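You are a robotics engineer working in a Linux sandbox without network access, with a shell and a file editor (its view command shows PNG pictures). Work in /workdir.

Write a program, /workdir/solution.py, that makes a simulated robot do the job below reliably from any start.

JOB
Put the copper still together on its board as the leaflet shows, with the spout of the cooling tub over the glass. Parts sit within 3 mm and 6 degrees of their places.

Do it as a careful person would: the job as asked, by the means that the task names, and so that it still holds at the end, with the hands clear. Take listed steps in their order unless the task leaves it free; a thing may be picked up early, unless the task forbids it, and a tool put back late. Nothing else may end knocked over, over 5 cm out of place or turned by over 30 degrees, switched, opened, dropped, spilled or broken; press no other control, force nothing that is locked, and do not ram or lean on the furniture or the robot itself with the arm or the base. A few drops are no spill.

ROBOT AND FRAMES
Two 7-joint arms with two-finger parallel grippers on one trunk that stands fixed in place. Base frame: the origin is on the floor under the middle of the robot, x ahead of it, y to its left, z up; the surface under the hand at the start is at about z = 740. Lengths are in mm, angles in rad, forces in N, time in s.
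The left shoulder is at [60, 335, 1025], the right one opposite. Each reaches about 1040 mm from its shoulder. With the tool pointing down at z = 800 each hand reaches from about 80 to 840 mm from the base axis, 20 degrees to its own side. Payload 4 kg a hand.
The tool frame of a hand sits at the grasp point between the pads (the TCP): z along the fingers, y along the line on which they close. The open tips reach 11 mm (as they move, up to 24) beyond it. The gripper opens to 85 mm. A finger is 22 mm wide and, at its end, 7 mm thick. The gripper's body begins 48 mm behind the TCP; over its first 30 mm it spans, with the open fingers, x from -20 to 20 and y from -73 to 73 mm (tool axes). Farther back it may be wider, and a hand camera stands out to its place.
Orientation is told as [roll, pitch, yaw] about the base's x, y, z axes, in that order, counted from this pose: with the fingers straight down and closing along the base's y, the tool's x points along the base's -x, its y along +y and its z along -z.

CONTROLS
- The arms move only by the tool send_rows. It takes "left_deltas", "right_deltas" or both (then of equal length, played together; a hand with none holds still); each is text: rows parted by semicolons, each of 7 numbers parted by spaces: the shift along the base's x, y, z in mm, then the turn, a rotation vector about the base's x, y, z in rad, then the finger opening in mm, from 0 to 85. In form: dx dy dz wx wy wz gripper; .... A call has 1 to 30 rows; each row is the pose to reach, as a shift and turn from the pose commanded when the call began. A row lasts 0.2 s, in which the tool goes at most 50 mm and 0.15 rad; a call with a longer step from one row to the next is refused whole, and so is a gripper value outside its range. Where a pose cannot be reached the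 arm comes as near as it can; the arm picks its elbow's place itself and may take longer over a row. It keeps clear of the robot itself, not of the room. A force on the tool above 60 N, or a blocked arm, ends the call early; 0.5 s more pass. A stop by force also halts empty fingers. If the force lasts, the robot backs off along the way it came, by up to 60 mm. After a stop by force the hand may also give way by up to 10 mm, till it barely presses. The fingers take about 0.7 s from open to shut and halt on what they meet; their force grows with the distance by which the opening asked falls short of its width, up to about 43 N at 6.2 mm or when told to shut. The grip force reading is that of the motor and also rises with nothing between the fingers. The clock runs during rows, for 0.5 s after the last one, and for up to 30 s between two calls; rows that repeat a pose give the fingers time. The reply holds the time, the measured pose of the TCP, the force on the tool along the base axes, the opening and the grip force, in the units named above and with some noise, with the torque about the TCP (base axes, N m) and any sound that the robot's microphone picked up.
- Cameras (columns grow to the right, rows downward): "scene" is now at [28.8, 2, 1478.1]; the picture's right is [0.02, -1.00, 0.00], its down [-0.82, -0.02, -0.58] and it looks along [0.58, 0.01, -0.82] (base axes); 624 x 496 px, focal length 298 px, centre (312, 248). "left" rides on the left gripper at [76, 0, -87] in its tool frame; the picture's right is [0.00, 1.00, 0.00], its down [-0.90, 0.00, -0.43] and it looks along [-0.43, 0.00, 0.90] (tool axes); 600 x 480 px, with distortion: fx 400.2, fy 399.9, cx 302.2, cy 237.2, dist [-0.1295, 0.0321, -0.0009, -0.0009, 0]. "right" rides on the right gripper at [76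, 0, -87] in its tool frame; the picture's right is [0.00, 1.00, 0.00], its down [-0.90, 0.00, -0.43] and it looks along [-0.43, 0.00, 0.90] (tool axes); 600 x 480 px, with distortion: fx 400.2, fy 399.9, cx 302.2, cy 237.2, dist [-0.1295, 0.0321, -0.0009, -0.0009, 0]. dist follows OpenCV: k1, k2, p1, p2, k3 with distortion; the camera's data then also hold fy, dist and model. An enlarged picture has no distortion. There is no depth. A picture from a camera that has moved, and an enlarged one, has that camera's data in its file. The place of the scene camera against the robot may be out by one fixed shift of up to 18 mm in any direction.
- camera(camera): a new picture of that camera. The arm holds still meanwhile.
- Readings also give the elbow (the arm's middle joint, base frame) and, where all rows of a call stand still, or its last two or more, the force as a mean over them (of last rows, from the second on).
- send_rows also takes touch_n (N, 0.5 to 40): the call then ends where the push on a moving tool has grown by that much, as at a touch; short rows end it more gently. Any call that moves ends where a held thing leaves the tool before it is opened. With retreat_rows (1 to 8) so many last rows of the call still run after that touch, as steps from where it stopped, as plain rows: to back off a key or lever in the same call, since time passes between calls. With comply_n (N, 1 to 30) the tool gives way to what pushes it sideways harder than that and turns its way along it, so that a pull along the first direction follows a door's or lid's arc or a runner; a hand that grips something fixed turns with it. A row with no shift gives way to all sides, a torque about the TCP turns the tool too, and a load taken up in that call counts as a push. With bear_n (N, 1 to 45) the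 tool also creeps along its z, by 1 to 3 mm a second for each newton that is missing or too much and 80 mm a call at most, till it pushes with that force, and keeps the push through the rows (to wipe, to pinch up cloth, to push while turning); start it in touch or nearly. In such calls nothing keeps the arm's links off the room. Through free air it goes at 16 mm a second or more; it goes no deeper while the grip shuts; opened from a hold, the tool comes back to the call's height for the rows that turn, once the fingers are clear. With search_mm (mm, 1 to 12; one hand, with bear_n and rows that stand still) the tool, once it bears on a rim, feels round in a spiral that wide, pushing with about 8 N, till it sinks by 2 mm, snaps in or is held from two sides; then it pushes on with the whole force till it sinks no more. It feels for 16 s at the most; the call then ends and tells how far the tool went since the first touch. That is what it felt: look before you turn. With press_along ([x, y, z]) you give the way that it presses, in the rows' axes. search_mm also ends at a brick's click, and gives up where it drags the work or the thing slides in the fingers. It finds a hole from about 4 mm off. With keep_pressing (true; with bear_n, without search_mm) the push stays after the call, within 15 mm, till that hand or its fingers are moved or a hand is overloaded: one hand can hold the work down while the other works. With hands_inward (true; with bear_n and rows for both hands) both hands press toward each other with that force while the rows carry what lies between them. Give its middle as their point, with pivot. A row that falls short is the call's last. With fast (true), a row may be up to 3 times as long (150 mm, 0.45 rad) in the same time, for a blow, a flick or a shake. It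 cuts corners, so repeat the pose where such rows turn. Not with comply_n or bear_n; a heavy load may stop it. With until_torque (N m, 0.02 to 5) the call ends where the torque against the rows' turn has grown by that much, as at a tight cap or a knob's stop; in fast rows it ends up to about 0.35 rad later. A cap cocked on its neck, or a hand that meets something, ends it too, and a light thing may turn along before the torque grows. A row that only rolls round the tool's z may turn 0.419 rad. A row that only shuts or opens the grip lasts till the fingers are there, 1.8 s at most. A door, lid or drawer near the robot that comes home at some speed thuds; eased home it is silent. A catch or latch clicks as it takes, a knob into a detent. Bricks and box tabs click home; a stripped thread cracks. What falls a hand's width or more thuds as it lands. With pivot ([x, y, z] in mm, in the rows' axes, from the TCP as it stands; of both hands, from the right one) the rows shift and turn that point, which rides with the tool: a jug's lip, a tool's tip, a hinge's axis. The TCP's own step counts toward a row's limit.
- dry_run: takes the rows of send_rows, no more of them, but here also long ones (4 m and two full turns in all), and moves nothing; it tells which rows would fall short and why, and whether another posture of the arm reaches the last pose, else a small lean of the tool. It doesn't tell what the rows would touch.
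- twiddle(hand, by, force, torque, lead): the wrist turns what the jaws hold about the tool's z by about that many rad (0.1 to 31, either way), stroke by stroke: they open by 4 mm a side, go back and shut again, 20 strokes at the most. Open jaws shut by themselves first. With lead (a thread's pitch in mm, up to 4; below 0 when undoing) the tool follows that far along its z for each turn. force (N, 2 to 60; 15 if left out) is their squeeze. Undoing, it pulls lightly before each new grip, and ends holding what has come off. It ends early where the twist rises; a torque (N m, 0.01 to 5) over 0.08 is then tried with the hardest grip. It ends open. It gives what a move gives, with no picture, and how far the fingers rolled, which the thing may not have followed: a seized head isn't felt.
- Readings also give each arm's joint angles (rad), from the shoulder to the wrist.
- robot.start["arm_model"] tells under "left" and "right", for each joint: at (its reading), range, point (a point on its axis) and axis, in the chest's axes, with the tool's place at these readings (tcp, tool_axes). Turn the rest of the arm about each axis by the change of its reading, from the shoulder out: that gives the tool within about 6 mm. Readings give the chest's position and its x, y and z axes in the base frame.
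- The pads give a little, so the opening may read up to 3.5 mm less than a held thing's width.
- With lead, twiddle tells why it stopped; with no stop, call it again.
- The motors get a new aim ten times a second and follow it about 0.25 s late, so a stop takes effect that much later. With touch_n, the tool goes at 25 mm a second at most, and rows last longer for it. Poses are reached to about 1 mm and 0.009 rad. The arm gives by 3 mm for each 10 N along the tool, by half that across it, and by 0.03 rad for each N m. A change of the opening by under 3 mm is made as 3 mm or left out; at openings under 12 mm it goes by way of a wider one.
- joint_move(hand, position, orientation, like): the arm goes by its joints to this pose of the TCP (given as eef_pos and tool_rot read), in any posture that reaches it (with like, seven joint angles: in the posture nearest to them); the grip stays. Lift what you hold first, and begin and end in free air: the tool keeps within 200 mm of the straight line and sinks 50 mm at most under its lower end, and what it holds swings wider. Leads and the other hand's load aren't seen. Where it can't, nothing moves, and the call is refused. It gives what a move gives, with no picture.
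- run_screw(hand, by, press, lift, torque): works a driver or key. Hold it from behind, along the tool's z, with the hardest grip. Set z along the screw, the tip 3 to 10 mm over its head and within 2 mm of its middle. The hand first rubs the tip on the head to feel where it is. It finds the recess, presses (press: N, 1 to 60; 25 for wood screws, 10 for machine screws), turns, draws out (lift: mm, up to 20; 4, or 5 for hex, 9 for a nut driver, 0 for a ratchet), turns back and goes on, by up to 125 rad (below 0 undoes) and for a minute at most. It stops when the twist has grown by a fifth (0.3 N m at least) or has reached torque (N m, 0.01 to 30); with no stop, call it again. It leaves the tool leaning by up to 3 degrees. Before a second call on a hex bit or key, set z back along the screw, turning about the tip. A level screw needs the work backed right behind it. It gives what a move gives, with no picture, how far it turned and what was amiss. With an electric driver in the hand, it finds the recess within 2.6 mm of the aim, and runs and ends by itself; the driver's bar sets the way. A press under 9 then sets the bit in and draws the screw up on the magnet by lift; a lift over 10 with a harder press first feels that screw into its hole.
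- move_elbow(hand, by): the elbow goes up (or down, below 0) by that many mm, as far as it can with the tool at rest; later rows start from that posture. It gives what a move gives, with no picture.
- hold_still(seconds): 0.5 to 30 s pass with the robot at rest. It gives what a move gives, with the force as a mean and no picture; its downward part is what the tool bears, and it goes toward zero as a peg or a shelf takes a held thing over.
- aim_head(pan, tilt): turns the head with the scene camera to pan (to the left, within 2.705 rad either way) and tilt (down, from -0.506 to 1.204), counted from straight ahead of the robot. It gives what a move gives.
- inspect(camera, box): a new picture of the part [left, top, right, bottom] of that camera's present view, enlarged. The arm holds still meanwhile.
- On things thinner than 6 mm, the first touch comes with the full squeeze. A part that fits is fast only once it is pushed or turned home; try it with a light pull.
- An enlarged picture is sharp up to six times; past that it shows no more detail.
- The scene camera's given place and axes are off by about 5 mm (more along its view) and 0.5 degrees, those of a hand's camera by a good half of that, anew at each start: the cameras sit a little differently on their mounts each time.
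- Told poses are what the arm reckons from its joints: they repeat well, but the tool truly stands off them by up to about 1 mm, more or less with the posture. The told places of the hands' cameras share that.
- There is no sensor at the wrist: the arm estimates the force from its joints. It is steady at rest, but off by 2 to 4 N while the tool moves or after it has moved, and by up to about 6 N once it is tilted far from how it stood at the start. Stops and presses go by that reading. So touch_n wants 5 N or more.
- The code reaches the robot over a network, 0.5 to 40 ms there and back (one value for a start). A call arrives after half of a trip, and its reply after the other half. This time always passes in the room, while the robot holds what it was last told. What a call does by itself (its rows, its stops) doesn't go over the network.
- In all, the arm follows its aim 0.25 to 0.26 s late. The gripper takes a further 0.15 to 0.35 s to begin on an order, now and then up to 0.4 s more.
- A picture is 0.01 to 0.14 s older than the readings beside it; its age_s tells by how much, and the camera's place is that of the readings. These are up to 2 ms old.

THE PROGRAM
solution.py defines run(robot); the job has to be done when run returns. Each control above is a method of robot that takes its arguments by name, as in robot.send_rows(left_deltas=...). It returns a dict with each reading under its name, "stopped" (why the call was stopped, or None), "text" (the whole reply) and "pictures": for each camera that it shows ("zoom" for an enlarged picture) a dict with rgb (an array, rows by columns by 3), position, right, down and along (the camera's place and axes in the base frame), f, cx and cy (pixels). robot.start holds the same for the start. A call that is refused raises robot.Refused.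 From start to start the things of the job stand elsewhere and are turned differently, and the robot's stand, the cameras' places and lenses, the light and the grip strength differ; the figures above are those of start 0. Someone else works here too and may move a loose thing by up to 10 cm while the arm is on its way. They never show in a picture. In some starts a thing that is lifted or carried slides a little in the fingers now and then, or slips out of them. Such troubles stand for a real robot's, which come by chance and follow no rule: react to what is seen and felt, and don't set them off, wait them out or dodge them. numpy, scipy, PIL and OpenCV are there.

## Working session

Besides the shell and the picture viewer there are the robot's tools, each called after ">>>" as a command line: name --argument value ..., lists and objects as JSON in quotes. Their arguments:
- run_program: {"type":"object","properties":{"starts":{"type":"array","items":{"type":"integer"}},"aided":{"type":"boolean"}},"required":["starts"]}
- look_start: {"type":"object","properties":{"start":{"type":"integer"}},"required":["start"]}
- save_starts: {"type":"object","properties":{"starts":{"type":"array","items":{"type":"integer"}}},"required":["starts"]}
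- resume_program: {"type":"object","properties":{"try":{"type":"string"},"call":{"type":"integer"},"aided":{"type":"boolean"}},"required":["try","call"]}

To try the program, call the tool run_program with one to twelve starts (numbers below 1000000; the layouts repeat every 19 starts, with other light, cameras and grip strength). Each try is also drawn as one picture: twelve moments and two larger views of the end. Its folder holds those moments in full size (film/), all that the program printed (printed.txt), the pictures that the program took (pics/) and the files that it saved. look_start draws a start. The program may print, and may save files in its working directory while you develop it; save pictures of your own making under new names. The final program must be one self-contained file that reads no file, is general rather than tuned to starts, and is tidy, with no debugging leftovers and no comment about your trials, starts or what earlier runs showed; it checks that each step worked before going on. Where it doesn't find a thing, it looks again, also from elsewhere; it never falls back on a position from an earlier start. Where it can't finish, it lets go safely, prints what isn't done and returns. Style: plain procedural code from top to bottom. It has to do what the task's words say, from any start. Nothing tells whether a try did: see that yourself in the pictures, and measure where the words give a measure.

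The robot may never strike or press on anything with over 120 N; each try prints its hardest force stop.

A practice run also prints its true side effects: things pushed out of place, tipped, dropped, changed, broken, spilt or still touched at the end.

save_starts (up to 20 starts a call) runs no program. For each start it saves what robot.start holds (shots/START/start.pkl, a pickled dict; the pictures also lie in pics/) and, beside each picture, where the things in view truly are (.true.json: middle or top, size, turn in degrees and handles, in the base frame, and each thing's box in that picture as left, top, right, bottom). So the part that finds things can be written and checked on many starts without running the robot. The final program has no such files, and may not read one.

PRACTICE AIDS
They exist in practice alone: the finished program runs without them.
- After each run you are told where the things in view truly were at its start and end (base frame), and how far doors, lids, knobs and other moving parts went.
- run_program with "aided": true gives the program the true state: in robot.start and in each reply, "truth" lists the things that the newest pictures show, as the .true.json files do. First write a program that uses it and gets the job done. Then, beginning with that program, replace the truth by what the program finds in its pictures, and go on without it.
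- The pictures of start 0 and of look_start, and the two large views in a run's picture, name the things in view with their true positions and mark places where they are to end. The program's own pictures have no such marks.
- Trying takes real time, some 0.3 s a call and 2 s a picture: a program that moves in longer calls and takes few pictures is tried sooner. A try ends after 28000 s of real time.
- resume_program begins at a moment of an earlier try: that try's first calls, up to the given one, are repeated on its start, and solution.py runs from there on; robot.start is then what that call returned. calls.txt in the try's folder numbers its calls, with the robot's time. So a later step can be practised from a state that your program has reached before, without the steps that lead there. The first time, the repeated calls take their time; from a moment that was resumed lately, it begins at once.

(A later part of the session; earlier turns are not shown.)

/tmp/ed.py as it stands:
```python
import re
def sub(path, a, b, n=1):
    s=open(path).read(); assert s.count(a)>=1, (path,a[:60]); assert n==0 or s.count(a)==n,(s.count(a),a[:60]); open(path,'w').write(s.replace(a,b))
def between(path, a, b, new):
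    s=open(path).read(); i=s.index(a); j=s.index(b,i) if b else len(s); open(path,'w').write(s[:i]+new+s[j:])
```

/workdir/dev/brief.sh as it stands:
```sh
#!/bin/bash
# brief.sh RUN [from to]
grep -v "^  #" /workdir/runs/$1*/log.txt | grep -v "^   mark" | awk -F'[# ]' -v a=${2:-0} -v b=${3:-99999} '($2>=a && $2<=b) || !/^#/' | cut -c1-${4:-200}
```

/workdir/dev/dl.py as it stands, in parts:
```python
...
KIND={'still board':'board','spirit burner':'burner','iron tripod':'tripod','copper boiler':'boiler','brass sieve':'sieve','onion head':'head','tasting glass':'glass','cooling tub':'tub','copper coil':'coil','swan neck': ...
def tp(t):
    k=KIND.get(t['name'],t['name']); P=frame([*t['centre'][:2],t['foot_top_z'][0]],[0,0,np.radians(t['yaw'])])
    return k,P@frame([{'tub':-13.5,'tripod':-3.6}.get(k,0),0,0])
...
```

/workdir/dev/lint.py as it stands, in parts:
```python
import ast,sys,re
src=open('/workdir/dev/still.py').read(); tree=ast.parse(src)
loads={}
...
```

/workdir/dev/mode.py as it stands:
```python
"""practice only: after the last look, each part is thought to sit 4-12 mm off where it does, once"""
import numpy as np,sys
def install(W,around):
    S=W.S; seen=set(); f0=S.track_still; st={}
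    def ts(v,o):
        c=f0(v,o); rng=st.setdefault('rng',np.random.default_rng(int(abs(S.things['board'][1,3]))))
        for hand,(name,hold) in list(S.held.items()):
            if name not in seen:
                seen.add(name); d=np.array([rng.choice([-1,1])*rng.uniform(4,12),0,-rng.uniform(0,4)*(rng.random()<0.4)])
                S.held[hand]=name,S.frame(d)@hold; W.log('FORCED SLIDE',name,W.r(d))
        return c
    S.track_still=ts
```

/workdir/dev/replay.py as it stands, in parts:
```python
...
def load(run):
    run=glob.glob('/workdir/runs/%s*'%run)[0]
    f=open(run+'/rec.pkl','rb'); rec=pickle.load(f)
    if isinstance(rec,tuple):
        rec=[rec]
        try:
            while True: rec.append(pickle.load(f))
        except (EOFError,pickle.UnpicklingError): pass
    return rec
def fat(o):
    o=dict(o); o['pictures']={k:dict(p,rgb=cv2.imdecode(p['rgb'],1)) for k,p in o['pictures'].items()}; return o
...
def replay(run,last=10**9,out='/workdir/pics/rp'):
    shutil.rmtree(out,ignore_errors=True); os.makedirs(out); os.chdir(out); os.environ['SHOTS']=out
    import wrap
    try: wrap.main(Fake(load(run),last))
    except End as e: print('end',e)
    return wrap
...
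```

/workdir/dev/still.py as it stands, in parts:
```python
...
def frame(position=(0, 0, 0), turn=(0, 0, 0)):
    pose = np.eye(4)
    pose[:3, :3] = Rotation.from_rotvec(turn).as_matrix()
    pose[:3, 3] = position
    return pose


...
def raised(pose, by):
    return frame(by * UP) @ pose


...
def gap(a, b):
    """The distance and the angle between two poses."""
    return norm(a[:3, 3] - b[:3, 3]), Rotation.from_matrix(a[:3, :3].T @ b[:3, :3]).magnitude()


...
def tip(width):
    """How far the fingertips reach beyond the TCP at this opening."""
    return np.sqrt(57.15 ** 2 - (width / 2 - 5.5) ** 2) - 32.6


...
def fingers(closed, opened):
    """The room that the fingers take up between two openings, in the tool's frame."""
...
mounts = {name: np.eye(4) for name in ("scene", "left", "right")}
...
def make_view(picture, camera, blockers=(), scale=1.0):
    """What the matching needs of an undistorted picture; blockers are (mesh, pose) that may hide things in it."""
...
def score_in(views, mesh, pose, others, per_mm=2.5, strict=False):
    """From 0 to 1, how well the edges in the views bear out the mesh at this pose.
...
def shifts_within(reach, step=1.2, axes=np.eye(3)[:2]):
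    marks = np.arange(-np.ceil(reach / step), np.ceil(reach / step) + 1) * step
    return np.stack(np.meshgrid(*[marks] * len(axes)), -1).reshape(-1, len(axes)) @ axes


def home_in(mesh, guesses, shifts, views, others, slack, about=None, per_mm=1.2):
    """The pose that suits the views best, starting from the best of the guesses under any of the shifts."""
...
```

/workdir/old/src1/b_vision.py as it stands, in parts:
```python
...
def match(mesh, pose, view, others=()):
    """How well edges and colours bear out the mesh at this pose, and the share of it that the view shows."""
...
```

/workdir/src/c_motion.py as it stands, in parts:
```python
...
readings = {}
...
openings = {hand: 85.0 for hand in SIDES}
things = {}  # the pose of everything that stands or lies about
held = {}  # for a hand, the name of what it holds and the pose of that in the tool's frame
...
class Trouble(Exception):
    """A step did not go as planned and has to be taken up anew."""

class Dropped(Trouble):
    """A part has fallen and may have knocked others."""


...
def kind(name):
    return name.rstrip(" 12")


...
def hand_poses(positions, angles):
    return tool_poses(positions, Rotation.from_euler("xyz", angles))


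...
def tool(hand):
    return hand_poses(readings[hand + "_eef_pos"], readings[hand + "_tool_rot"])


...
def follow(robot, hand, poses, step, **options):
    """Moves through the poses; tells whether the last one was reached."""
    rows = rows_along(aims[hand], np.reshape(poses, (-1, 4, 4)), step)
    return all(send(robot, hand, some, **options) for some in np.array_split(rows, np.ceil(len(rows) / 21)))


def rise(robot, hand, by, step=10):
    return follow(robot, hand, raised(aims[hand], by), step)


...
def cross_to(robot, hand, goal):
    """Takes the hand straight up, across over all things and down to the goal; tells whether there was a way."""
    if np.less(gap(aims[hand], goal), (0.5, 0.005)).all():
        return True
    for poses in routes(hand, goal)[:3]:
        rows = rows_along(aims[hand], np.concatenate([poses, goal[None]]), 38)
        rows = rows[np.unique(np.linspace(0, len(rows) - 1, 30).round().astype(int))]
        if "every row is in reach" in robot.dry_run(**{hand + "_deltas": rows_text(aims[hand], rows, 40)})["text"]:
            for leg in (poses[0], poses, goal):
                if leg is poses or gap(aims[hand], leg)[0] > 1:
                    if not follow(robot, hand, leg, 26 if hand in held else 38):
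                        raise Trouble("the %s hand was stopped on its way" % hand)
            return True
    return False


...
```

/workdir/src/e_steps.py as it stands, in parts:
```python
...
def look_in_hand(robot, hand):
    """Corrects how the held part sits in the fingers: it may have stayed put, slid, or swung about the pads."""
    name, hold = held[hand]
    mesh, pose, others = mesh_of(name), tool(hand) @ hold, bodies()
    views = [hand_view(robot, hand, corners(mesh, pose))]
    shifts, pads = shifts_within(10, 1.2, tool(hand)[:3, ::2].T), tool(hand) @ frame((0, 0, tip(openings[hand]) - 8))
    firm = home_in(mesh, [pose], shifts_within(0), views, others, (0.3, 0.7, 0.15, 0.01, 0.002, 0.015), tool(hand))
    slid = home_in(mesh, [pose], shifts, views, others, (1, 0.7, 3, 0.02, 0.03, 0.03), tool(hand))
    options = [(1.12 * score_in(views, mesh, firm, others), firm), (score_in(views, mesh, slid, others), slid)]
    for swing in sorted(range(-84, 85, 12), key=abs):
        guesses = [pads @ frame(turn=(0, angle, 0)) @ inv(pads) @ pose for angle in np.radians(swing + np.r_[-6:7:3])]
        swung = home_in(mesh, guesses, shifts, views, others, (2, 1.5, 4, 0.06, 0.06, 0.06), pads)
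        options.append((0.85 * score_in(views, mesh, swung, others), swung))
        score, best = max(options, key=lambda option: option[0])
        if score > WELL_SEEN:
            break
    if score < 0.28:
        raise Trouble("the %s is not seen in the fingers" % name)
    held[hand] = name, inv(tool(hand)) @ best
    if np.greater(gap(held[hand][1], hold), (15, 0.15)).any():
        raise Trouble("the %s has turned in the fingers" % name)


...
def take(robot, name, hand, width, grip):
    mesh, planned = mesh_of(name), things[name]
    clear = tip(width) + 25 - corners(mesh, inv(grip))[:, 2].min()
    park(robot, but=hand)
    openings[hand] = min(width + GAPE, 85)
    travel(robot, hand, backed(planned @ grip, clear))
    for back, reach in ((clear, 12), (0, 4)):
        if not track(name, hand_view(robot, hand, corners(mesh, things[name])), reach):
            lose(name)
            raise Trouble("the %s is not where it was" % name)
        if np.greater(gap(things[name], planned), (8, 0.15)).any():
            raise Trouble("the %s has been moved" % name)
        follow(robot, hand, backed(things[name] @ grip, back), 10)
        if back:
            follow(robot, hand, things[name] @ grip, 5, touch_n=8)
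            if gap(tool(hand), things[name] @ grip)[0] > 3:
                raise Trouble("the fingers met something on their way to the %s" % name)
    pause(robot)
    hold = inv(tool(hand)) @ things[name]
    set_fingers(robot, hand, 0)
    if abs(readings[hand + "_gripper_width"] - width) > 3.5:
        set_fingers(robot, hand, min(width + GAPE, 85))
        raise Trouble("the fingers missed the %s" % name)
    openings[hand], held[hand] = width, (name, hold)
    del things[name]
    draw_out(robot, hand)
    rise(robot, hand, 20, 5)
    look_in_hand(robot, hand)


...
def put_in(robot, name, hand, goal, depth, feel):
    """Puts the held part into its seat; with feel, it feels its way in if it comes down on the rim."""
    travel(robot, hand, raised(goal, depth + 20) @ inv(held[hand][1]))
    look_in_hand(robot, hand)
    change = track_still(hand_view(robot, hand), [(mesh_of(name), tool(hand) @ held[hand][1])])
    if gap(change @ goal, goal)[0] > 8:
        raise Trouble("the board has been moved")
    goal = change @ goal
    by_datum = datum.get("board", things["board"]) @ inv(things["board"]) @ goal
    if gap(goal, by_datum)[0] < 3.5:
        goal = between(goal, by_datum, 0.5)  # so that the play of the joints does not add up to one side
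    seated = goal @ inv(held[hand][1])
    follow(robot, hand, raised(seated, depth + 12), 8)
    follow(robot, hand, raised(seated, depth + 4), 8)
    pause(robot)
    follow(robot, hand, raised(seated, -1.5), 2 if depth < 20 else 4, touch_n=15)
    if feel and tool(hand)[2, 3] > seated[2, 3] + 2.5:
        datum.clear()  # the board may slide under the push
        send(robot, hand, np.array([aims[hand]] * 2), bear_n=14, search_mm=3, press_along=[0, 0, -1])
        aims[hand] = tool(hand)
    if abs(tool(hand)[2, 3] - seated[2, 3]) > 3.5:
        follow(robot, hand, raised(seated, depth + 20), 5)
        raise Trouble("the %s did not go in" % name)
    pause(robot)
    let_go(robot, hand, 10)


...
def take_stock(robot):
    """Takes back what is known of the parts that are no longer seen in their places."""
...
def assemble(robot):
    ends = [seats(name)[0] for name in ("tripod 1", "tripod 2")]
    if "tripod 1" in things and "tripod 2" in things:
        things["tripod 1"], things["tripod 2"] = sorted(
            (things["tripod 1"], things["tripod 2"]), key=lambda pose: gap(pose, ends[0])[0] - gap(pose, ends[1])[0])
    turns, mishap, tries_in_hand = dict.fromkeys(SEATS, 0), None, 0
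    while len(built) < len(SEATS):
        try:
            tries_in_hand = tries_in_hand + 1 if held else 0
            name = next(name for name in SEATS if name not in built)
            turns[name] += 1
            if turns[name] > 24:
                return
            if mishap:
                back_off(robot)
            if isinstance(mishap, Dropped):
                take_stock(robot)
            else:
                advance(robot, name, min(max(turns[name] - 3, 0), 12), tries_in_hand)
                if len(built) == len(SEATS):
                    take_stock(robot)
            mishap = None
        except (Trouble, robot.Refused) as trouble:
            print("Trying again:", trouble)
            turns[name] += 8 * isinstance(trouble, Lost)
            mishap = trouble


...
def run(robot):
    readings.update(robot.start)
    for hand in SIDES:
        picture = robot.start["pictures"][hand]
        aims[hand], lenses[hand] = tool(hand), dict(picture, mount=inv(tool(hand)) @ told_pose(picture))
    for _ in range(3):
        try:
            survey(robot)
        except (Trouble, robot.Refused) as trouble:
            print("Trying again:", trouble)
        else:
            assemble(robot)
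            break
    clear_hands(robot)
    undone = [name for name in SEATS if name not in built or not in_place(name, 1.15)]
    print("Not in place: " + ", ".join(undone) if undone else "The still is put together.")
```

```bash
cd /workdir && awk -F'[# ]+' '{n=$2+0} n>=165 && n<=196' runs/034_start1/log.txt | cut -c1-210; echo; dev/brief.sh 034_start6 690 950 190 | grep -v "rest" | head -50
```

```text
#165 track tripod 2 left True 0.68 ([447.2, 260.9, 740.0], [0.0, -0.0, 53.1]) ([0.6, 0.4, -0.0], -120.0)
  #166 l 1 rows [0.5, 0.3, 0.1] -> [420.1, 224.5, 842.5] [0.0, 0.0, 2.5] w19.6 F[1.0, 0.0, -2.0] 
  #167 l 10 rows [-0.0, 0.0, -48.4] {'touch_n': 8}-> [419.8, 224.2, 794.2] [0.0, 0.0, 2.5] w19.6 F[2.0, -1.0, -0.0] 
  #168 pause ([420.0, 224.2, 794.5], 19.6, [1.8, -0.6, -0.3])
#169 track tripod 2 left True 0.63 ([447.1, 261.1, 740.0], [0.0, -0.0, 53.1]) ([0.6, 0.5, -0.0], -120.0)
  #170 l 1 rows [-0.0, 0.2, 0.0] -> [420.0, 224.2, 794.5] [0.0, 0.0, 2.5] w19.6 F[2.0, -1.0, -0.0] 
  #171 pause ([420.0, 224.2, 794.4], 19.6, [1.8, -0.6, -0.1])
  #172 l 1 rows [0.0, 0.0, 0.0] -> [420.0, 224.3, 794.5] [0.0, 0.0, 2.5] w7.7 F[2.0, -0.0, -0.0] 
  #173 pause ([419.9, 224.4, 794.5], 7.7, [2.0, -0.6, -0.2])
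  #174 l 5 rows [0.0, 0.0, 20.0] -> [420.7, 224.8, 814.8] [0.0, 0.0, 2.5] w7.7 F[1.0, -1.0, -2.0] 
  #175 pause ([420.4, 224.9, 814.4], 7.7, [1.1, -1.0, -1.6])
#176 inhand tripod 2 0.67 change ([-0.1, 0.4, -0.5], [0.2, 0.1, 1.2]) ([0.6, 0.3, 0.5], -120.0)
#176 PLAN tripod 2 0 left 8.1 depth 8 tipz 29.4 lean [0.0, 0.0] span/bend/roll/twist [[389.0, 666.0], [0.6, 1.2], [-0.4, -0.6], [-0.0, -0.0]]  0.1s
  #178 l 16 rows [249.4, -136.9, 25.3] -> [670.0, 85.4, 848.7] [0.01, -0.0, 2.15] w11.9 F[-3.0, -2.0, 9.0] 
#178 PRINT Trying again: the left hand was stopped on its way
#178 PLAN tripod 2 0 left 8.1 depth 8 tipz 29.4 lean [0.01, 0.0] span/bend/roll/twist [[675.0, 666.0], [1.3, 1.2], [-0.6, -0.6], [-0.0, -0.0]]  0.1s
  #180 l 1 rows [-0.5, 2.4, 0.0] -> [669.8, 85.7, 848.7] [0.01, 0.0, 2.14] w11.9 F[-2.0, -3.0, 9.0] 
  #181 l 1 rows [-0.0, 0.3, -8.8] -> [671.1, 84.1, 847.6] [0.0, 0.01, 2.14] w11.9 F[-2.0, -5.0, 18.0] 
#181 PRINT Trying again: the left hand was stopped on its way
#181 PLAN tripod 2 0 left 8.1 depth 8 tipz 29.4 lean [0.01, 0.0] span/bend/roll/twist [[673.0, 666.0], [1.3, 1.2], [-0.6, -0.6], [-0.0, -0.0]]  0.1s
  #183 l 1 rows [-1.6, 3.7, 0.0] -> [671.1, 87.1, 847.4] [-0.0, 0.01, 2.15] w11.9 F[2.0, -5.0, 18.0] 
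  #184 l 1 rows [-0.2, 0.1, -7.7] -> [671.9, 84.5, 846.3] [-0.01, 0.01, 2.15] w11.9 F[2.0, -7.0, 26.0] 
#184 PRINT Trying again: the left hand was stopped on its way
#184 PLAN tripod 2 1 left 8.1 depth 0 tipz 29.4 lean [0.01, 0.0] span/bend/roll/twist [[670.0, 556.0], [1.3, 0.9], [-0.6, -1.0], [0.0, -0.0]] ([646.8, 318.2, 740.0], [0.0, 0.0, 30.0]) 1.4s
  #186 l 9 rows [-64.1, 210.6, -2.4] -> [602.8, 305.2, 820.7] [0.02, -0.03, 2.12] w11.9 F[2.0, -0.0, -3.0] 
#186 PRINT Trying again: the left hand was stopped on its way
#186 PLAN tripod 2 2 left 8.1 depth 0 tipz 29.4 lean [0.03, 0.0] span/bend/roll/twist [[563.0, 634.0], [1.0, 1.1], [-0.9, -0.4], [0.0, -0.0]] ([708.2, 316.8, 740.0], [0.0, 0.0, 60.0]) 1.5s
  #188 l 6 rows [83.1, -27.9, 23.2] -> [686.1, 277.0, 844.0] [-0.0, 0.0, 2.64] w11.9 F[1.0, 0.0, -3.0] 
  #189 l 21 rows [0.0, 0.0, -80.0] {'touch_n': 7}-> [686.8, 276.9, 814.3] [0.0, -0.0, 2.64] w11.9 F[0.0, -1.0, 0.0] stopped in row 10 (left hand): the force on the tool changed by as much as was asked; the comm
  #190 l 1 rows [0.0, 0.0, 0.0] -> [686.8, 276.9, 814.4] [0.0, -0.0, 2.64] w31.8 F[0.0, -1.0, 1.0] 
  #191 pause ([686.8, 276.9, 814.3], 31.8, [0.5, -1.0, 0.7])
  #192 l 6 rows [0.1, 0.0, 55.0] -> [686.2, 277.0, 870.0] [0.0, 0.0, 2.64] w31.8 F[1.0, -0.0, 0.0] 
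  #194 l 1 rows [0.0, 0.0, 13.2] -> [685.6, 276.1, 882.6] [0.0, -0.0, 2.64] w31.8 F[1.0, 1.0, -2.0] 
  #195 l 11 rows [19.4, 43.2, 203.8] -> [705.6, 319.3, 1086.2] [-0.0, 0.2, 3.14] w31.8 F[2.0, 1.0, -2.0] 
  #196 pause ([705.5, 319.3, 1086.5], 31.8, [1.5, 0.9, -2.3])

mounts {'scene': ([-10.0, 26.2, -16.5], [0.7, -0.5, -0.2]), 'left': ([-0.7, -2.3, -1.8], [0.1, 0.0, 0.1]), 'right': ([-0.7, -0.8, 3.5], [-0.0, 0.0, 0.1])} board ([414.7, -50.4, 740.0], [0.0,
rss 340
FORCED SLIDE burner [-6.5, 0.0, -1.0]
FORCED SLIDE tripod 1 [10.3, 0.0, -0.0]
FORCED SLIDE tripod 2 [-7.4, 0.0, -0.0]
FORCED SLIDE boiler [10.3, 0.0, -0.0]
FORCED SLIDE sieve [11.9, 0.0, -0.0]
FORCED SLIDE head [-11.5, 0.0, -0.0]
FORCED SLIDE glass [-5.9, 0.0, -0.2]
FORCED SLIDE tub [6.9, 0.0, -0.4]
FORCED SLIDE coil [-6.8, 0.0, -2.2]
FORCED SLIDE neck [-8.4, 0.0, -0.0]
   dial True [0.75] ([0.7, 0.7, -0.0], -0.0)
FORCED SLIDE thermometer [10.0, 0.0, -1.5]
#691 fallen right [(0.22, [420.0, -166.0, 760.0], 58), (0.19, [413.0, -165.0, 761.0], 58), (0.14, [421.0, -178.0, 740.0], 15)] 4s
   dial False [0.07] ('TILT 90/4 mid', [-175.5, -1309.7, 737.9])
#691 examine thermometer False 3 views [0.04, 0.06, 0.04, 0.04, 0.13, 0.15, 0.38, 0.39, 0.15]
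#691 fallen left [(0.18, [217.0, 28.0, 742.0], 42), (0.14, [518.0, 92.0, 756.0], 94), (0.01, [285.0, 223.0, 754.0], 90)] 14s
#701 fallen right [(0.35, [222.0, -16.0, 764.0], 108), (0.35, [222.0, 24.0, 762.0], 108), (0.33, [221.0, 64.0, 765.0], 108)] 6s
#706 fallen right [(0.21, [210.0, -37.0, 758.0], 93), (0.21, [219.0, -7.0, 744.0], 71), (0.19, [212.0, -35.0, 763.0], 106)] 5s
#706 examine thermometer False 3 views [0.03, 0.01, 0.02, 0.01, 0.01, 0.03]
#711 seek thermometer right False 0.11 
#711 fallen right [(0.02, [390.0, 8.0, 962.0], 104), (0.01, [415.0, 5.0, 926.0], 90), (0.0, [432.0, -46.0, 894.0], 90)] 8s
#711 seek thermometer right False 0.12 
#711 fallen right [(0.06, [602.0, -13.0, 750.0], 74), (0.06, [603.0, -13.0, 755.0], 88), (0.05, [601.0, -53.0, 756.0], 92)] 13s
#716 seek thermometer right False 0.08 
#716 fallen right [(0.17, [279.0, 1.0, 762.0], 107), (0.01, [411.0, 99.0, 920.0], 91), (0.0, [486.0, 90.0, 845.0], 90)] 7s
#716 seek thermometer right False 0.16 
#716 fallen right [(0.33, [277.0, -96.0, 782.0], 108), (0.25, [278.0, -14.0, 763.0], 106), (0.01, [411.0, 99.0, 920.0], 91)] 11s
#724 fallen right [(0.27, [261.0, -87.0, 742.0], 62), (0.24, [252.0, -108.0, 751.0], 88), (0.24, [261.0, -97.0, 769.0], 135)] 7s
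#729 fallen right [(0.32, [324.0, -77.0, 752.0], 76), (0.31, [326.0, -57.0, 750.0], 77), (0.21, [269.0, -112.0, 788.0], 131)] 11s
#729 examine thermometer False 3 views [0.02, 0.0, 0.03, 0.04, 0.05, 0.0, 0.07, 0.08, 0.03, 0.01, 0.02, 0.1, 0.13]
#739 seek thermometer scene False 0.21 
#739 fallen scene [(0.44, [657.0, 265.0, 741.0], 46), (0.09, [923.0, 520.0, 746.0], 79), (0.09, [917.0, 516.0, 754.0], 90)] 45s
#748 fallen left [(0.37, [688.0, 272.0, 757.0], 104), (0.31, [682.0, 218.0, 768.0], 121), (0.28, [671.0, 283.0, 760.0], 102)] 8s
   dial False [0.32] None
#753 fallen left [(0.41, [643.0, 251.0, 754.0], 72), (0.39, [632.0, 253.0, 745.0], 74), (0.36, [630.0, 289.0, 745.0], 74)] 7s
#753 examine thermometer False 3 views [0.26, 0.23, 0.23, 0.24, 0.42, 0.26, 0.31, 0.27, 0.3, 0.28, 0.29, 0.25, 0.31, 0.29, 0.2, 0.23]
#757 seek thermometer left False 0.16 
#757 fallen left [(0.31, [235.0, 8.0, 749.0], 60), (0.31, [271.0, -90.0, 763.0], 107), (0.3, [272.0, -70.0, 762.0], 109)] 17s
#765 fallen left [(0.31, [328.0, -0.0, 750.0], 87), (0.18, [330.0, -10.0, 763.0], 106), (0.18, [272.0, -9.0, 756.0], 89)] 6s
#770 fallen left [(0.21, [349.0, -12.0, 766.0], 121), (0.21, [265.0, -43.0, 743.0], 61), (0.2, [312.0, -21.0, 744.0], 60)] 5s
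#770 examine thermometer False 3 views [0.16, 0.0, 0.15, 0.01, 0.0, 0.03, 0.1, 0.0, 0.11, 0.08]
#774 seek thermometer left False 0.09 
#774 fallen left [(0.36, [693.0, 154.0, 757.0], 99), (0.27, [521.0, 92.0, 752.0], 79), (0.0, [719.0, -24.0, 755.0], 90)] 17s
#783 fallen left [(0.4, [652.0, 128.0, 743.0], 67), (0.35, [654.0, 98.0, 744.0], 70), (0.35, [691.0, 145.0, 762.0], 113)] 4s
   dial False [0.0] None
#788 fallen left [(0.34, [691.0, 128.0, 762.0], 110), (0.34, [654.0, 63.0, 747.0], 71), (0.34, [651.0, 129.0, 745.0], 69)] 3s
   dial False [0.36] None
#788 examine thermometer False 3 views [0.25, 0.0, 0.12, 0.26, 0.0, 0.29, 0.36, 0.2, 0.37, 0.37, 0.37, 0.35, 0.26]
```

```bash
cd /workdir && grep -c "stopped on its way" runs/0[23]*/log.txt | grep -v ":0"; python - <<'EOF'
import glob,re,ast,numpy as np
n=0
for f in sorted(glob.glob('/workdir/runs/0[23]*/log.txt')):
    L=open(f).read().split('\n'); forced=False; k=0; dropped=False
    for l in L:
        if 'FORCED SLIDE' in l or 'OFFSET' in l: forced=True
        if ' PUT ' in l: forced=False
        if ' track ' in l: k=0
        m=re.match(r'#(\d+) inhand (.*) ([\d.]+) change (\(.*?\]\)) (.*)',l)
        if m and not forced:
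            k+=1; p,e=ast.literal_eval(m.group(4)); n+=1
            if np.linalg.norm(p)>3 or max(map(abs,e))>4: print(f[14:27],m.group(1),m.group(2),'look',k,m.group(3),p,e)
print(n)
EOF
```

```text
runs/034_start1/log.txt:4
021_start60/l 530 coil look 1 0.47 [2.2, -0.6, 15.6] [-0.0, -2.2, -0.6]
021_start60/l 535 coil look 2 0.55 [-5.0, 0.3, 4.3] [-0.1, 2.0, -0.3]
021_start60/l 566 neck look 1 0.76 [1.5, -0.0, -2.6] [0.2, 0.0, 0.1]
021_start62/l 494 glass look 2 0.26 [-7.3, 1.7, -9.4] [1.2, 5.5, -2.6]
021_start63/l 1070 neck look 2 0.68 [0.4, 0.4, 4.3] [0.3, -0.8, -0.2]
022_start66/l 656 thermometer look 1 0.57 [-1.5, -1.4, 3.6] [0.2, -1.1, 1.5]
022_start70/l 662 thermometer look 1 0.74 [2.1, 0.8, -2.6] [0.9, 0.1, 0.1]
022_start71/l 624 neck look 2 0.75 [1.7, -2.1, -2.1] [-2.7, 4.0, 3.2]
024_start72/l 346 tub look 2 0.65 [-1.4, -0.4, 3.0] [-0.3, 0.6, 1.6]
024_start77/l 114 tripod 1 look 1 0.63 [0.9, -3.5, -2.9] [-1.4, -0.0, 0.1]
024_start77/l 198 tripod 1 look 1 0.53 [-0.1, -4.0, -0.3] [-0.1, 0.0, -0.5]
024_start77/l 203 tripod 1 look 2 0.58 [0.2, 0.5, -3.5] [-1.8, 0.5, 0.3]
024_start77/l 347 head look 1 0.66 [1.6, -2.7, -3.1] [-0.1, 0.5, -1.7]
024_start77/l 352 head look 2 0.60 [-2.8, 0.4, 5.0] [-0.5, 1.1, -0.0]
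024_start77/l 393 glass look 1 0.22 [1.3, -2.9, -3.1] [-1.4, -0.2, 1.3]
024_start77/l 478 tub look 1 0.58 [4.1, -2.5, -5.5] [-1.2, -4.5, -0.8]
024_start77/l 577 coil look 2 0.16 [0.2, 0.2, 3.9] [-0.5, 5.9, -0.0]
024_start77/l 873 thermometer look 1 0.78 [2.5, -4.6, -3.7] [-4.0, 0.0, 6.1]
025_start79/l 79 burner look 2 0.65 [0.4, 0.0, 3.3] [0.2, 0.4, -0.0]
025_start79/l 155 tripod 2 look 2 0.71 [0.8, 0.3, 4.0] [-0.2, 2.9, -1.6]
026_start81/l 657 thermometer look 1 0.69 [1.4, 0.3, -2.7] [-0.1, -0.3, 0.4]
026_start84/l 166 tripod 2 look 1 0.78 [2.6, 0.2, -3.1] [-1.0, 0.1, -4.2]
026_start84/l 539 neck look 1 0.76 [1.2, -0.4, -2.8] [-0.2, 0.3, -0.2]
026_start84/l 543 neck look 2 0.69 [0.4, -0.0, 6.2] [0.1, -1.5, -0.1]
026_start85/l 485 neck look 2 0.71 [-0.2, -0.4, 5.8] [0.5, -0.6, -0.1]
026_start86/l 420 neck look 2 0.65 [-0.4, -0.2, 3.0] [-0.3, -0.2, 0.0]
026_start86/l 504 thermometer look 1 0.55 [1.5, -0.1, -3.4] [-0.1, 0.2, 0.6]
026_start87/l 378 tub look 2 0.64 [-1.5, 0.5, 2.8] [-0.0, -0.2, 0.2]
027_start70/l 268 sieve look 2 0.63 [0.0, -0.1, 6.3] [-0.3, -0.8, -0.0]
027_start70/l 498 thermometer look 1 0.77 [1.2, 1.9, -2.4] [2.3, -0.5, -1.4]
027_start86/l 293 glass look 2 0.56 [-0.4, -0.5, 11.3] [-1.5, -0.0, -0.6]
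030_start103/ 169 tripod 2 look 2 0.71 [1.4, -0.1, 0.7] [-0.2, -4.7, -0.8]
030_start103/ 408 coil look 2 0.62 [0.3, 1.2, 3.1] [0.0, 0.4, 0.4]
030_start96/l 380 tub look 2 0.69 [-2.2, 1.1, 0.4] [1.6, 6.6, -1.0]
031_start107/ 304 head look 1 0.62 [-4.8, 1.4, -0.4] [-0.1, 14.8, -0.3]
031_start108/ 301 head look 1 0.73 [-1.6, 0.7, 6.0] [0.1, 0.7, 0.1]
031_start108/ 517 neck look 2 0.45 [0.0, 0.3, -3.0] [-0.4, 0.0, -0.0]
031_start108/ 552 thermometer look 2 0.77 [0.2, -0.1, 4.2] [0.4, -0.5, -0.1]
031_start112/ 182 boiler look 1 0.71 [-1.5, -0.0, 13.9] [-0.1, -0.4, 0.0]
031_start112/ 285 head look 1 0.68 [3.4, -0.4, 2.5] [-1.8, -16.4, 0.5]
032_start3/lo 711 neck look 1 0.76 [1.8, 0.8, -2.3] [-0.5, 0.0, 0.3]
034_start1/lo 413 head look 2 0.60 [-4.0, -0.1, 5.8] [-0.1, 0.7, -0.1]
1358
```

```bash
cd /workdir && export OMP_NUM_THREADS=1 && cp -r src old/src5 && python - <<'EOF'
import sys; sys.path.insert(0,'/workdir/dev')
from ed import sub
p='src/e_steps.py'
sub(p,'''    if abs(tool(hand)[2, 3] - seated[2, 3]) > 3.5:
        follow(robot, hand, raised(seated, depth + 20), 5)
''','''    if name == "thermometer":  # its stem is thin enough to come down beside the socket
        look_in_hand(robot, hand)
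    if (np.abs(tool(hand) @ held[hand][1] - goal)[:3, 3] > (5.5, 5.5, 3.5)).any():
        follow(robot, hand, raised(seated, depth + 20), 5)
''')
sub(p,'''    shifts, pads = shifts_within(10, 1.2, tool(hand)[:3, ::2].T), tool(hand) @ frame((0, 0, tip(openings[hand]) - 8))
    firm = home_in(mesh, [pose], shifts_within(0), views, others, (0.3, 0.7, 0.15, 0.01, 0.002, 0.015), tool(hand))
    slid = home_in(mesh, [pose], shifts, views, others, (1, 0.7, 3, 0.02, 0.03, 0.03), tool(hand))
    options = [(1.12 * score_in(views, mesh, firm, others), firm), (score_in(views, mesh, slid, others), slid)]
''','''    shifts, pads = shifts_within(10, 1.2, tool(hand)[:3, ::2].T), tool(hand) @ frame((0, 0, tip(openings[hand]) - 8))
    firm = home_in(mesh, [pose], shifts_within(0), views, others, (0.3, 0.7, 0.15, 0.01, 0.002, 0.015), tool(hand))
    options = [(1.12 * score_in(views, mesh, firm, others), firm)]
    for weight, start in ((1.0, pose), (0.85, frame(20 * tool(hand)[:3, 2]) @ pose)):
        slid = home_in(mesh, [start], shifts, views, others, (1, 0.7, 3, 0.02, 0.03, 0.03), tool(hand))
        options.append((weight * score_in(views, mesh, slid, others), slid))
''')
sub(p,'''            if isinstance(mishap, Dropped):
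                take_stock(robot)
''','''            if isinstance(mishap, Dropped):
                take_stock(robot)
            elif isinstance(mishap, Bumped) and held:
                for hand in list(held):
                    rise(robot, hand, 25, 5)
                    look_in_hand(robot, hand)
''')
p='src/c_motion.py'
sub(p,'''class Dropped(Trouble):''','''class Bumped(Trouble):
    """A hand, or what it carries, has met something on its way."""


class Dropped(Trouble):''')
sub(p,'raise Trouble("the %s hand was stopped on its way" % hand)','raise Bumped("the %s hand was stopped on its way" % hand)')
EOF
dev/mk.sh; python dev/lint.py
cp dev/mode.py dev/mode_slide.py
cat > dev/t60.py <<'EOF'
# replays a run; at each look in the hand also tries it with the hold wrong by 15..25 mm along the tool
import sys,os; sys.path.insert(0,'/workdir/dev')
import replay,numpy as np,re,ast
from dl import *
run=sys.argv[1]; rec=replay.load(run); L=open(glob.glob('/workdir/runs/%s*'%run)[0]+'/log.txt').read().split('\n')
rng=np.random.default_rng(1); hand=None
for l in L:
    if l.startswith('mounts'):
        S.mounts.update({k:hand_poses(p,np.radians(e))@np.diag([-1.,1,-1,1]) for k,(p,e) in ast.literal_eval(l[7:l.index('} board')+1]).items()})
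    m=re.match(r'#\d+ PLAN (.*) \d+ (left|right) ([\d.]+)',l)
    if m: hand=m.group(2); width=float(m.group(3))
    m=re.match(r'#(\d+) inhand (.*) ([\d.]+) change',l)
    if not m: continue
    k=int(m.group(1)); name=m.group(2); o=replay.fat(rec[k][2]); q=next(x[2] for x in rec[k::-1] if hand+'_eef_pos' in x[2]); S.readings.update(q)
    c=[t for t in o.get('truth') or [] if KIND.get(t['name'],t['name'])==kind(name) and t['tilt']<3]
    if not c: continue
    P=min((tp(t)[1] for t in c),key=lambda P:norm(P[:3,3]-tool(hand)[:3,3]))
    w=round(q[hand+'_gripper_width']); v=make_view(o['pictures']['zoom'],hand,[(fingers(max(w-1,0),w+2),tool(hand))])
    S.hand_view=lambda *a:v; S.openings[hand]=width; S.things.clear(); out=[]
    for d in (0,rng.uniform(15,25)):
        S.held.clear(); true=inv(tool(hand))@P; S.held[hand]=name,frame((0,0,-d))@true
        try: look_in_hand(None,hand); msg=''
        except Trouble as e: msg=str(e)[-22:]
        g=gap(S.held[hand][1],true); out.append('%4.1f -> %4.1f/%2.0f %s'%(d,g[0],np.degrees(g[1]),'UNSEEN' if 'not seen' in msg or 'seen' in msg else ''))
    print(k,name,*out,sep=' | ')
EOF
python dev/t60.py 030_start101 & python dev/t60.py 030_start105 > /tmp/o2; wait; cat /tmp/o2
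```

```text
unused top ['run']
1778 lines; longest 120
76 | burner |  0.0 ->  0.4/ 0  | 20.1 ->  1.1/ 0 
80 | burner |  0.0 ->  0.4/ 0  | 24.5 ->  1.0/ 0 
111 | tripod 1 |  0.0 ->  1.3/ 0  | 16.4 ->  1.3/ 0 
115 | tripod 1 |  0.0 ->  1.4/ 0  | 24.5 ->  1.5/ 0 
149 | tripod 2 |  0.0 ->  0.8/ 1  | 18.1 ->  1.4/ 1 
153 | tripod 2 |  0.0 ->  0.5/ 0  | 19.2 ->  1.0/ 1 
187 | boiler |  0.0 ->  0.4/ 0  | 23.3 ->  0.6/ 0 
191 | boiler |  0.0 ->  0.4/ 0  | 19.1 ->  1.6/ 1 
223 | sieve |  0.0 ->  0.8/ 0  | 20.5 ->  1.9/ 1 
227 | sieve |  0.0 ->  0.5/ 0  | 15.3 ->  1.7/ 0 
278 | head |  0.0 ->  0.9/ 0  | 22.5 ->  1.5/ 0 
283 | head |  0.0 ->  1.9/ 0  | 20.4 ->  2.1/ 0 
316 | glass |  0.0 ->  0.5/ 0  | 18.3 ->  0.3/ 0 
320 | glass |  0.0 ->  1.0/ 0  | 22.9 ->  1.4/ 0 
351 | tub |  0.0 ->  0.8/ 1  | 18.0 ->  1.2/ 3 
355 | tub |  0.0 ->  1.2/ 0  | 19.5 ->  1.4/ 3 
395 | coil |  0.0 ->  0.2/ 0  | 16.3 ->  0.3/ 1 
400 | coil |  0.0 ->  0.3/ 0  | 19.0 ->  0.2/ 1 
431 | neck |  0.0 ->  1.0/ 0  | 17.0 ->  1.7/ 0 
435 | neck |  0.0 ->  2.1/ 0  | 17.6 ->  2.1/ 0 
469 | thermometer |  0.0 ->  0.9/ 0  | 22.5 ->  2.0/ 1 
474 | thermometer |  0.0 ->  1.8/ 1  | 17.8 ->  2.1/ 1 
74 | burner |  0.0 ->  0.4/ 0  | 20.1 ->  0.8/ 0 
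78 | burner |  0.0 ->  0.8/ 0  | 24.5 ->  1.5/ 0 
109 | tripod 1 |  0.0 ->  1.5/ 1  | 16.4 ->  1.5/ 1 
113 | tripod 1 |  0.0 ->  2.6/ 1  | 24.5 ->  2.6/ 1 
144 | tripod 2 |  0.0 ->  2.0/ 1  | 18.1 ->  2.0/ 1 
148 | tripod 2 |  0.0 ->  2.5/ 1  | 19.2 ->  2.6/ 1 
179 | boiler |  0.0 ->  0.7/ 0  | 23.3 ->  2.2/ 1 
183 | boiler |  0.0 ->  2.1/ 1  | 19.1 ->  2.1/ 1 
214 | sieve |  0.0 ->  0.7/ 0  | 20.5 ->  2.1/ 1 
218 | sieve |  0.0 ->  0.5/ 0  | 15.3 ->  2.0/ 0 
249 | head |  0.0 ->  0.6/ 0  | 22.5 ->  1.6/ 1 
254 | head |  0.0 ->  1.0/ 0  | 20.4 ->  1.6/ 1 
287 | glass |  0.0 ->  2.6/ 1  | 18.3 ->  2.6/ 1 
291 | glass |  0.0 ->  3.0/ 0  | 22.9 ->  3.0/ 0 
322 | tub |  0.0 ->  1.3/ 2  | 18.0 ->  1.3/ 1 
327 | tub |  0.0 ->  2.0/ 1  | 19.5 ->  2.0/ 1 
375 | coil |  0.0 ->  3.3/ 1  | 16.3 ->  3.4/ 0 
379 | coil |  0.0 ->  2.4/ 0  | 19.0 ->  4.9/ 1 
410 | neck |  0.0 ->  2.6/ 1  | 17.0 ->  2.5/ 1 
414 | neck |  0.0 ->  2.9/ 0  | 17.6 ->  3.0/ 0 
448 | thermometer |  0.0 ->  1.4/ 0  | 22.5 ->  2.3/ 1 
453 | thermometer |  0.0 ->  0.4/ 0  | 17.8 ->  1.5/ 0 
```

>>> run_program --starts '[1,6]' --aided true

```text
start 1: the program ran to its end; ended at 1159 s after 897 calls; force stops 0; side effects: none; picture: runs/035_start1/film.png
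truly, at the start (base frame, mm): still board middle [709.0, 58.0, 753.0], turned 92.0 degrees; spirit burner middle [502.0, 404.0, 758.0], turned 123.0 degrees; iron tripod middle [443.0, 261.0, 767.0], turned 173.0 degrees; iron tripod middle [466.0, -272.0, 767.0], turned 21.0 degrees; copper boiler middle [646.0, 509.0, 783.0], turned -99.0 degrees; brass sieve middle [572.0, 35.0, 759.0], turned -4.0 degrees; onion head middle [559.0, 214.0, 777.0], turned -10.0 degrees; tasting glass middle [765.0, -262.0, 762.0], turned -154.0 degrees; cooling tub middle [649.0, -427.0, 781.0], turned -41.0 degrees; copper coil middle [558.0, -101.0, 792.0], turned 86.0 degrees; swan neck middle [433.0, 57.0, 799.0], turned -84.0 degrees; dial thermometer middle [367.0, -40.0, 754.0], turned -87.0 degrees; thermometer rest middle [430.0, -110.0, 749.0], turned -90.0 degrees; pipe rest middle [433.0, 57.0, 768.0], turned -84.0 degrees
truly, at the end (base frame, mm): still board middle [709.0, 58.0, 753.0], turned 92.0 degrees; spirit burner middle [712.0, -37.0, 776.0], turned 18.0 degrees; iron tripod middle [704.0, 115.0, 785.0], turned 152.0 degrees; iron tripod middle [714.0, -40.0, 785.0], turned -59.0 degrees; copper boiler middle [711.0, -38.0, 847.0], turned -107.0 degrees; brass sieve middle [712.0, -38.0, 892.0], turned -60.0 degrees; onion head middle [712.0, -38.0, 917.0], turned 74.0 degrees; tasting glass middle [704.0, 191.0, 780.0], turned 152.0 degrees; cooling tub middle [708.0, 126.0, 845.0], turned 91.0 degrees; copper coil middle [708.0, 111.0, 868.0], turned 91.0 degrees; swan neck middle [710.0, 36.0, 957.0], turned 92.0 degrees; dial thermometer middle [711.0, -13.0, 1009.0], turned 94.0 degrees
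VERDICT ok burn 0.3/0 trip 0.2/1 trip 0.4/0 boil 1.8/0 siev 1.5/0 head 1.2/0 gla

start 6: the program ran to its end; ended at 710 s after 584 calls; force stops 0; side effects: none; picture: runs/035_start6/film.png
truly, at the start (base frame, mm): still board middle [415.0, -51.0, 753.0], turned -90.0 degrees; spirit burner middle [496.0, 435.0, 758.0], turned -151.0 degrees; iron tripod middle [324.0, 286.0, 767.0], turned -125.0 degrees; iron tripod middle [283.0, -396.0, 767.0], turned 143.0 degrees; copper boiler middle [496.0, 231.0, 783.0], turned 167.0 degrees; brass sieve middle [264.0, 121.0, 759.0], turned 70.0 degrees; onion head middle [553.0, 42.0, 777.0], turned -90.0 degrees; tasting glass middle [316.0, -533.0, 762.0], turned 83.0 degrees; cooling tub middle [451.0, -402.0, 781.0], turned -103.0 degrees; copper coil middle [604.0, -129.0, 792.0], turned 90.0 degrees; swan neck middle [270.0, -27.0, 799.0], turned -95.0 degrees; dial thermometer middle [299.0, -289.0, 754.0], turned -170.0 degrees; cider bottle middle [830.0, -470.0, 890.0], turned -133.0 degrees; cider bottle middle [800.0, -580.0, 890.0], turned -129.0 degrees; pipe rest middle [270.0, -27.0, 768.0], turned -95.0 degrees; leaflet middle [761.0, 197.0, 873.0], turned -86.0 degrees
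truly, at the end (base frame, mm): still board middle [414.0, -51.0, 753.0], turned -90.0 degrees; spirit burner middle [415.0, 44.0, 776.0], turned 164.0 degrees; iron tripod middle [412.0, 41.0, 785.0], turned -120.0 degrees; iron tripod middle [411.0, -107.0, 785.0], turned -150.0 degrees; copper boiler middle [414.0, 43.0, 847.0], turned 137.0 degrees; onion head middle [415.0, 44.0, 917.0], turned -106.0 degrees; tasting glass middle [414.0, -183.0, 780.0], turned 166.0 degrees; cooling tub middle [413.0, -118.0, 845.0], turned -91.0 degrees; copper coil middle [414.0, -106.0, 868.0], turned -92.0 degrees; swan neck middle [414.0, -30.0, 957.0], turned -91.0 degrees; dial thermometer middle [414.0, 19.0, 1009.0], turned -91.0 degrees
VERDICT ok burn 1.0/0 trip 0.2/0 trip 0.8/0 boil 1.1/0 siev 1.4/0 head 1.1/0 gla
```

```bash
cd /workdir; for r in runs/035_*; do echo == $r; grep -E "PRINT|VERDICT|FORCED|search_mm" $r/log.txt | cut -c1-130 | head -40 | awk '{printf "%s | ", $0} END{print ""}' | sed 's/PRINT Trying again: //g; s/FORCED SLIDE/\n S/g'; done; grep -A12 "FORCED SLIDE thermo" runs/035_start6/log.txt | cut -c1-170; rm dev/mode.py; rm -f runs/033_*/rec.pkl; df -h /workdir | tail -1
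```

```text
== runs/035_start1

 S burner [11.0, 0.0, -1.0] | #89 the burner did not go in | 
 S tripod 1 [-10.8, 0.0, -0.6] | #138 the tripod 1 did not go in | 
 S tripod 2 [-8.2, 0.0, -0.0] | #188 the tripod 2 did not go in | 
 S boiler [-6.2, 0.0, -0.0] | #236 the boiler did not go in | 
 S sieve [8.5, 0.0, -0.0] | #282 the sieve did not go in |   #293 l 2 rows [0.0, 0.0, 0.0] {'bear_n': 14, 'search_mm': 3, 'press_along': [0, 0, -1]}-> [707.0, -33.2, 919.5] [-0.0, 0.4, 2.37 | #323 the head slipped out of the fingers | 
 S head [-7.6, 0.0, -0.0] | #421 the head did not go in | 
 S glass [-9.5, 0.0, -0.4] | 
 S tub [-10.7, 0.0, -0.0] | #596 the tub did not go in | #683 the coil slipped out of the fingers | 
 S coil [-7.1, 0.0, -1.5] | 
 S neck [-6.2, 0.0, -0.0] | #809 the neck did not go in | 
 S thermometer [10.0, 0.0, -0.0] | #863 the thermometer did not go in | #897 PRINT The still is put together. | VERDICT ok burn 0.3/0 trip 0.2/1 trip 0.4/0 boil 1.8/0 siev 1.5/0 head 1.2/0 glas 0.4/0 tub 1.3/1 coil 2.3/1 neck 2.5/0 ther 2.2/2 | 
== runs/035_start6

 S burner [10.7, 0.0, -0.0] | #85 the burner did not go in | 
 S tripod 1 [5.9, 0.0, -2.6] | #132 the tripod 1 did not go in | 
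 S tripod 2 [7.2, 0.0, -0.0] | #179 the tripod 2 did not go in | 
 S boiler [7.2, 0.0, -1.3] | #228 the boiler did not go in | 
 S sieve [11.9, 0.0, -0.0] | #273 the sieve did not go in | 
 S head [-4.1, 0.0, -0.0] | 
 S glass [9.7, 0.0, -0.2] | #357 the glass did not go in |   #369 r 2 rows [0.0, 0.0, 0.0] {'bear_n': 14, 'search_mm': 3, 'press_along': [0, 0, -1]}-> [413.7, -180.3, 802.0] [0.0, -0.16, -1 | 
 S tub [-6.0, 0.0, -1.8] | #405 the tub did not go in | 
 S coil [-7.8, 0.0, -3.1] | #459 the coil did not go in | 
 S neck [8.6, 0.0, -0.0] | #506 the neck did not go in | 
 S thermometer [-5.4, 0.0, -2.4] | #556 the thermometer did not go in | #584 PRINT The still is put together. | VERDICT ok burn 1.0/0 trip 0.2/0 trip 0.8/0 boil 1.1/0 siev 1.4/0 head 1.1/0 glas 1.0/0 tub 1.8/1 coil 0.7/2 neck 1.7/1 ther 1.3/1 | 
FORCED SLIDE thermometer [-5.4, 0.0, -2.4]
  #550 l 2 rows [4.0, 3.0, -10.4] -> [418.6, 23.3, 1059.8] [0.03, 0.0, -2.37] w30.0 F[-0.0, 0.0, -0.0] 
  #551 l 1 rows [-0.0, 0.0, -8.0] -> [418.8, 23.2, 1051.9] [0.03, 0.0, -2.38] w30.0 F[1.0, -1.0, -0.0] 
  #552 pause ([418.8, 23.2, 1052.0], 30.0, [0.8, -1.2, -0.5])
  #553 l 10 rows [-0.0, 0.1, -18.5] {'touch_n': 15}-> [419.2, 23.2, 1049.5] [0.04, 0.0, -2.37] w30.0 F[1.0, 0.0, 1.0] stopped in row 8 (left hand): the force on the tool 
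  #554 pause ([419.2, 23.3, 1049.5], 30.0, [0.6, 0.6, 0.9])
#555 inhand thermometer 0.64 change ([5.6, 0.1, 1.6], [-0.1, 0.5, -0.1]) ([0.2, -0.4, 0.8], 1.0)
  #556 l 4 rows [-0.7, 0.4, 18.4] -> [418.1, 23.3, 1068.6] [0.03, 0.0, -2.37] w30.0 F[1.0, 0.0, -2.0] 
#556 PRINT Trying again: the thermometer did not go in
#556 PLAN thermometer 0 left 30 depth 13 tipz 17.0 lean [0.03, 0.03] span/bend/roll/twist [[585.0, 565.0], [1.4, 1.3], [1.5, 1.5], [0.0, -0.0]]  0.1s
  #558 l 1 rows [0.0, 0.0, 1.6] -> [418.0, 23.4, 1069.3] [0.03, 0.0, -2.37] w30.0 F[0.0, -0.0, -1.0] 
  #559 l 1 rows [-4.0, -3.7, 0.0] -> [413.6, 20.1, 1069.3] [0.02, 0.0, -2.38] w30.0 F[1.0, 1.0, -2.0] 
  #560 pause ([413.7, 20.2, 1069.5], 30.0, [0.8, 1.3, -1.4])
/dev/vda        252G   14G   68G  17% /
```

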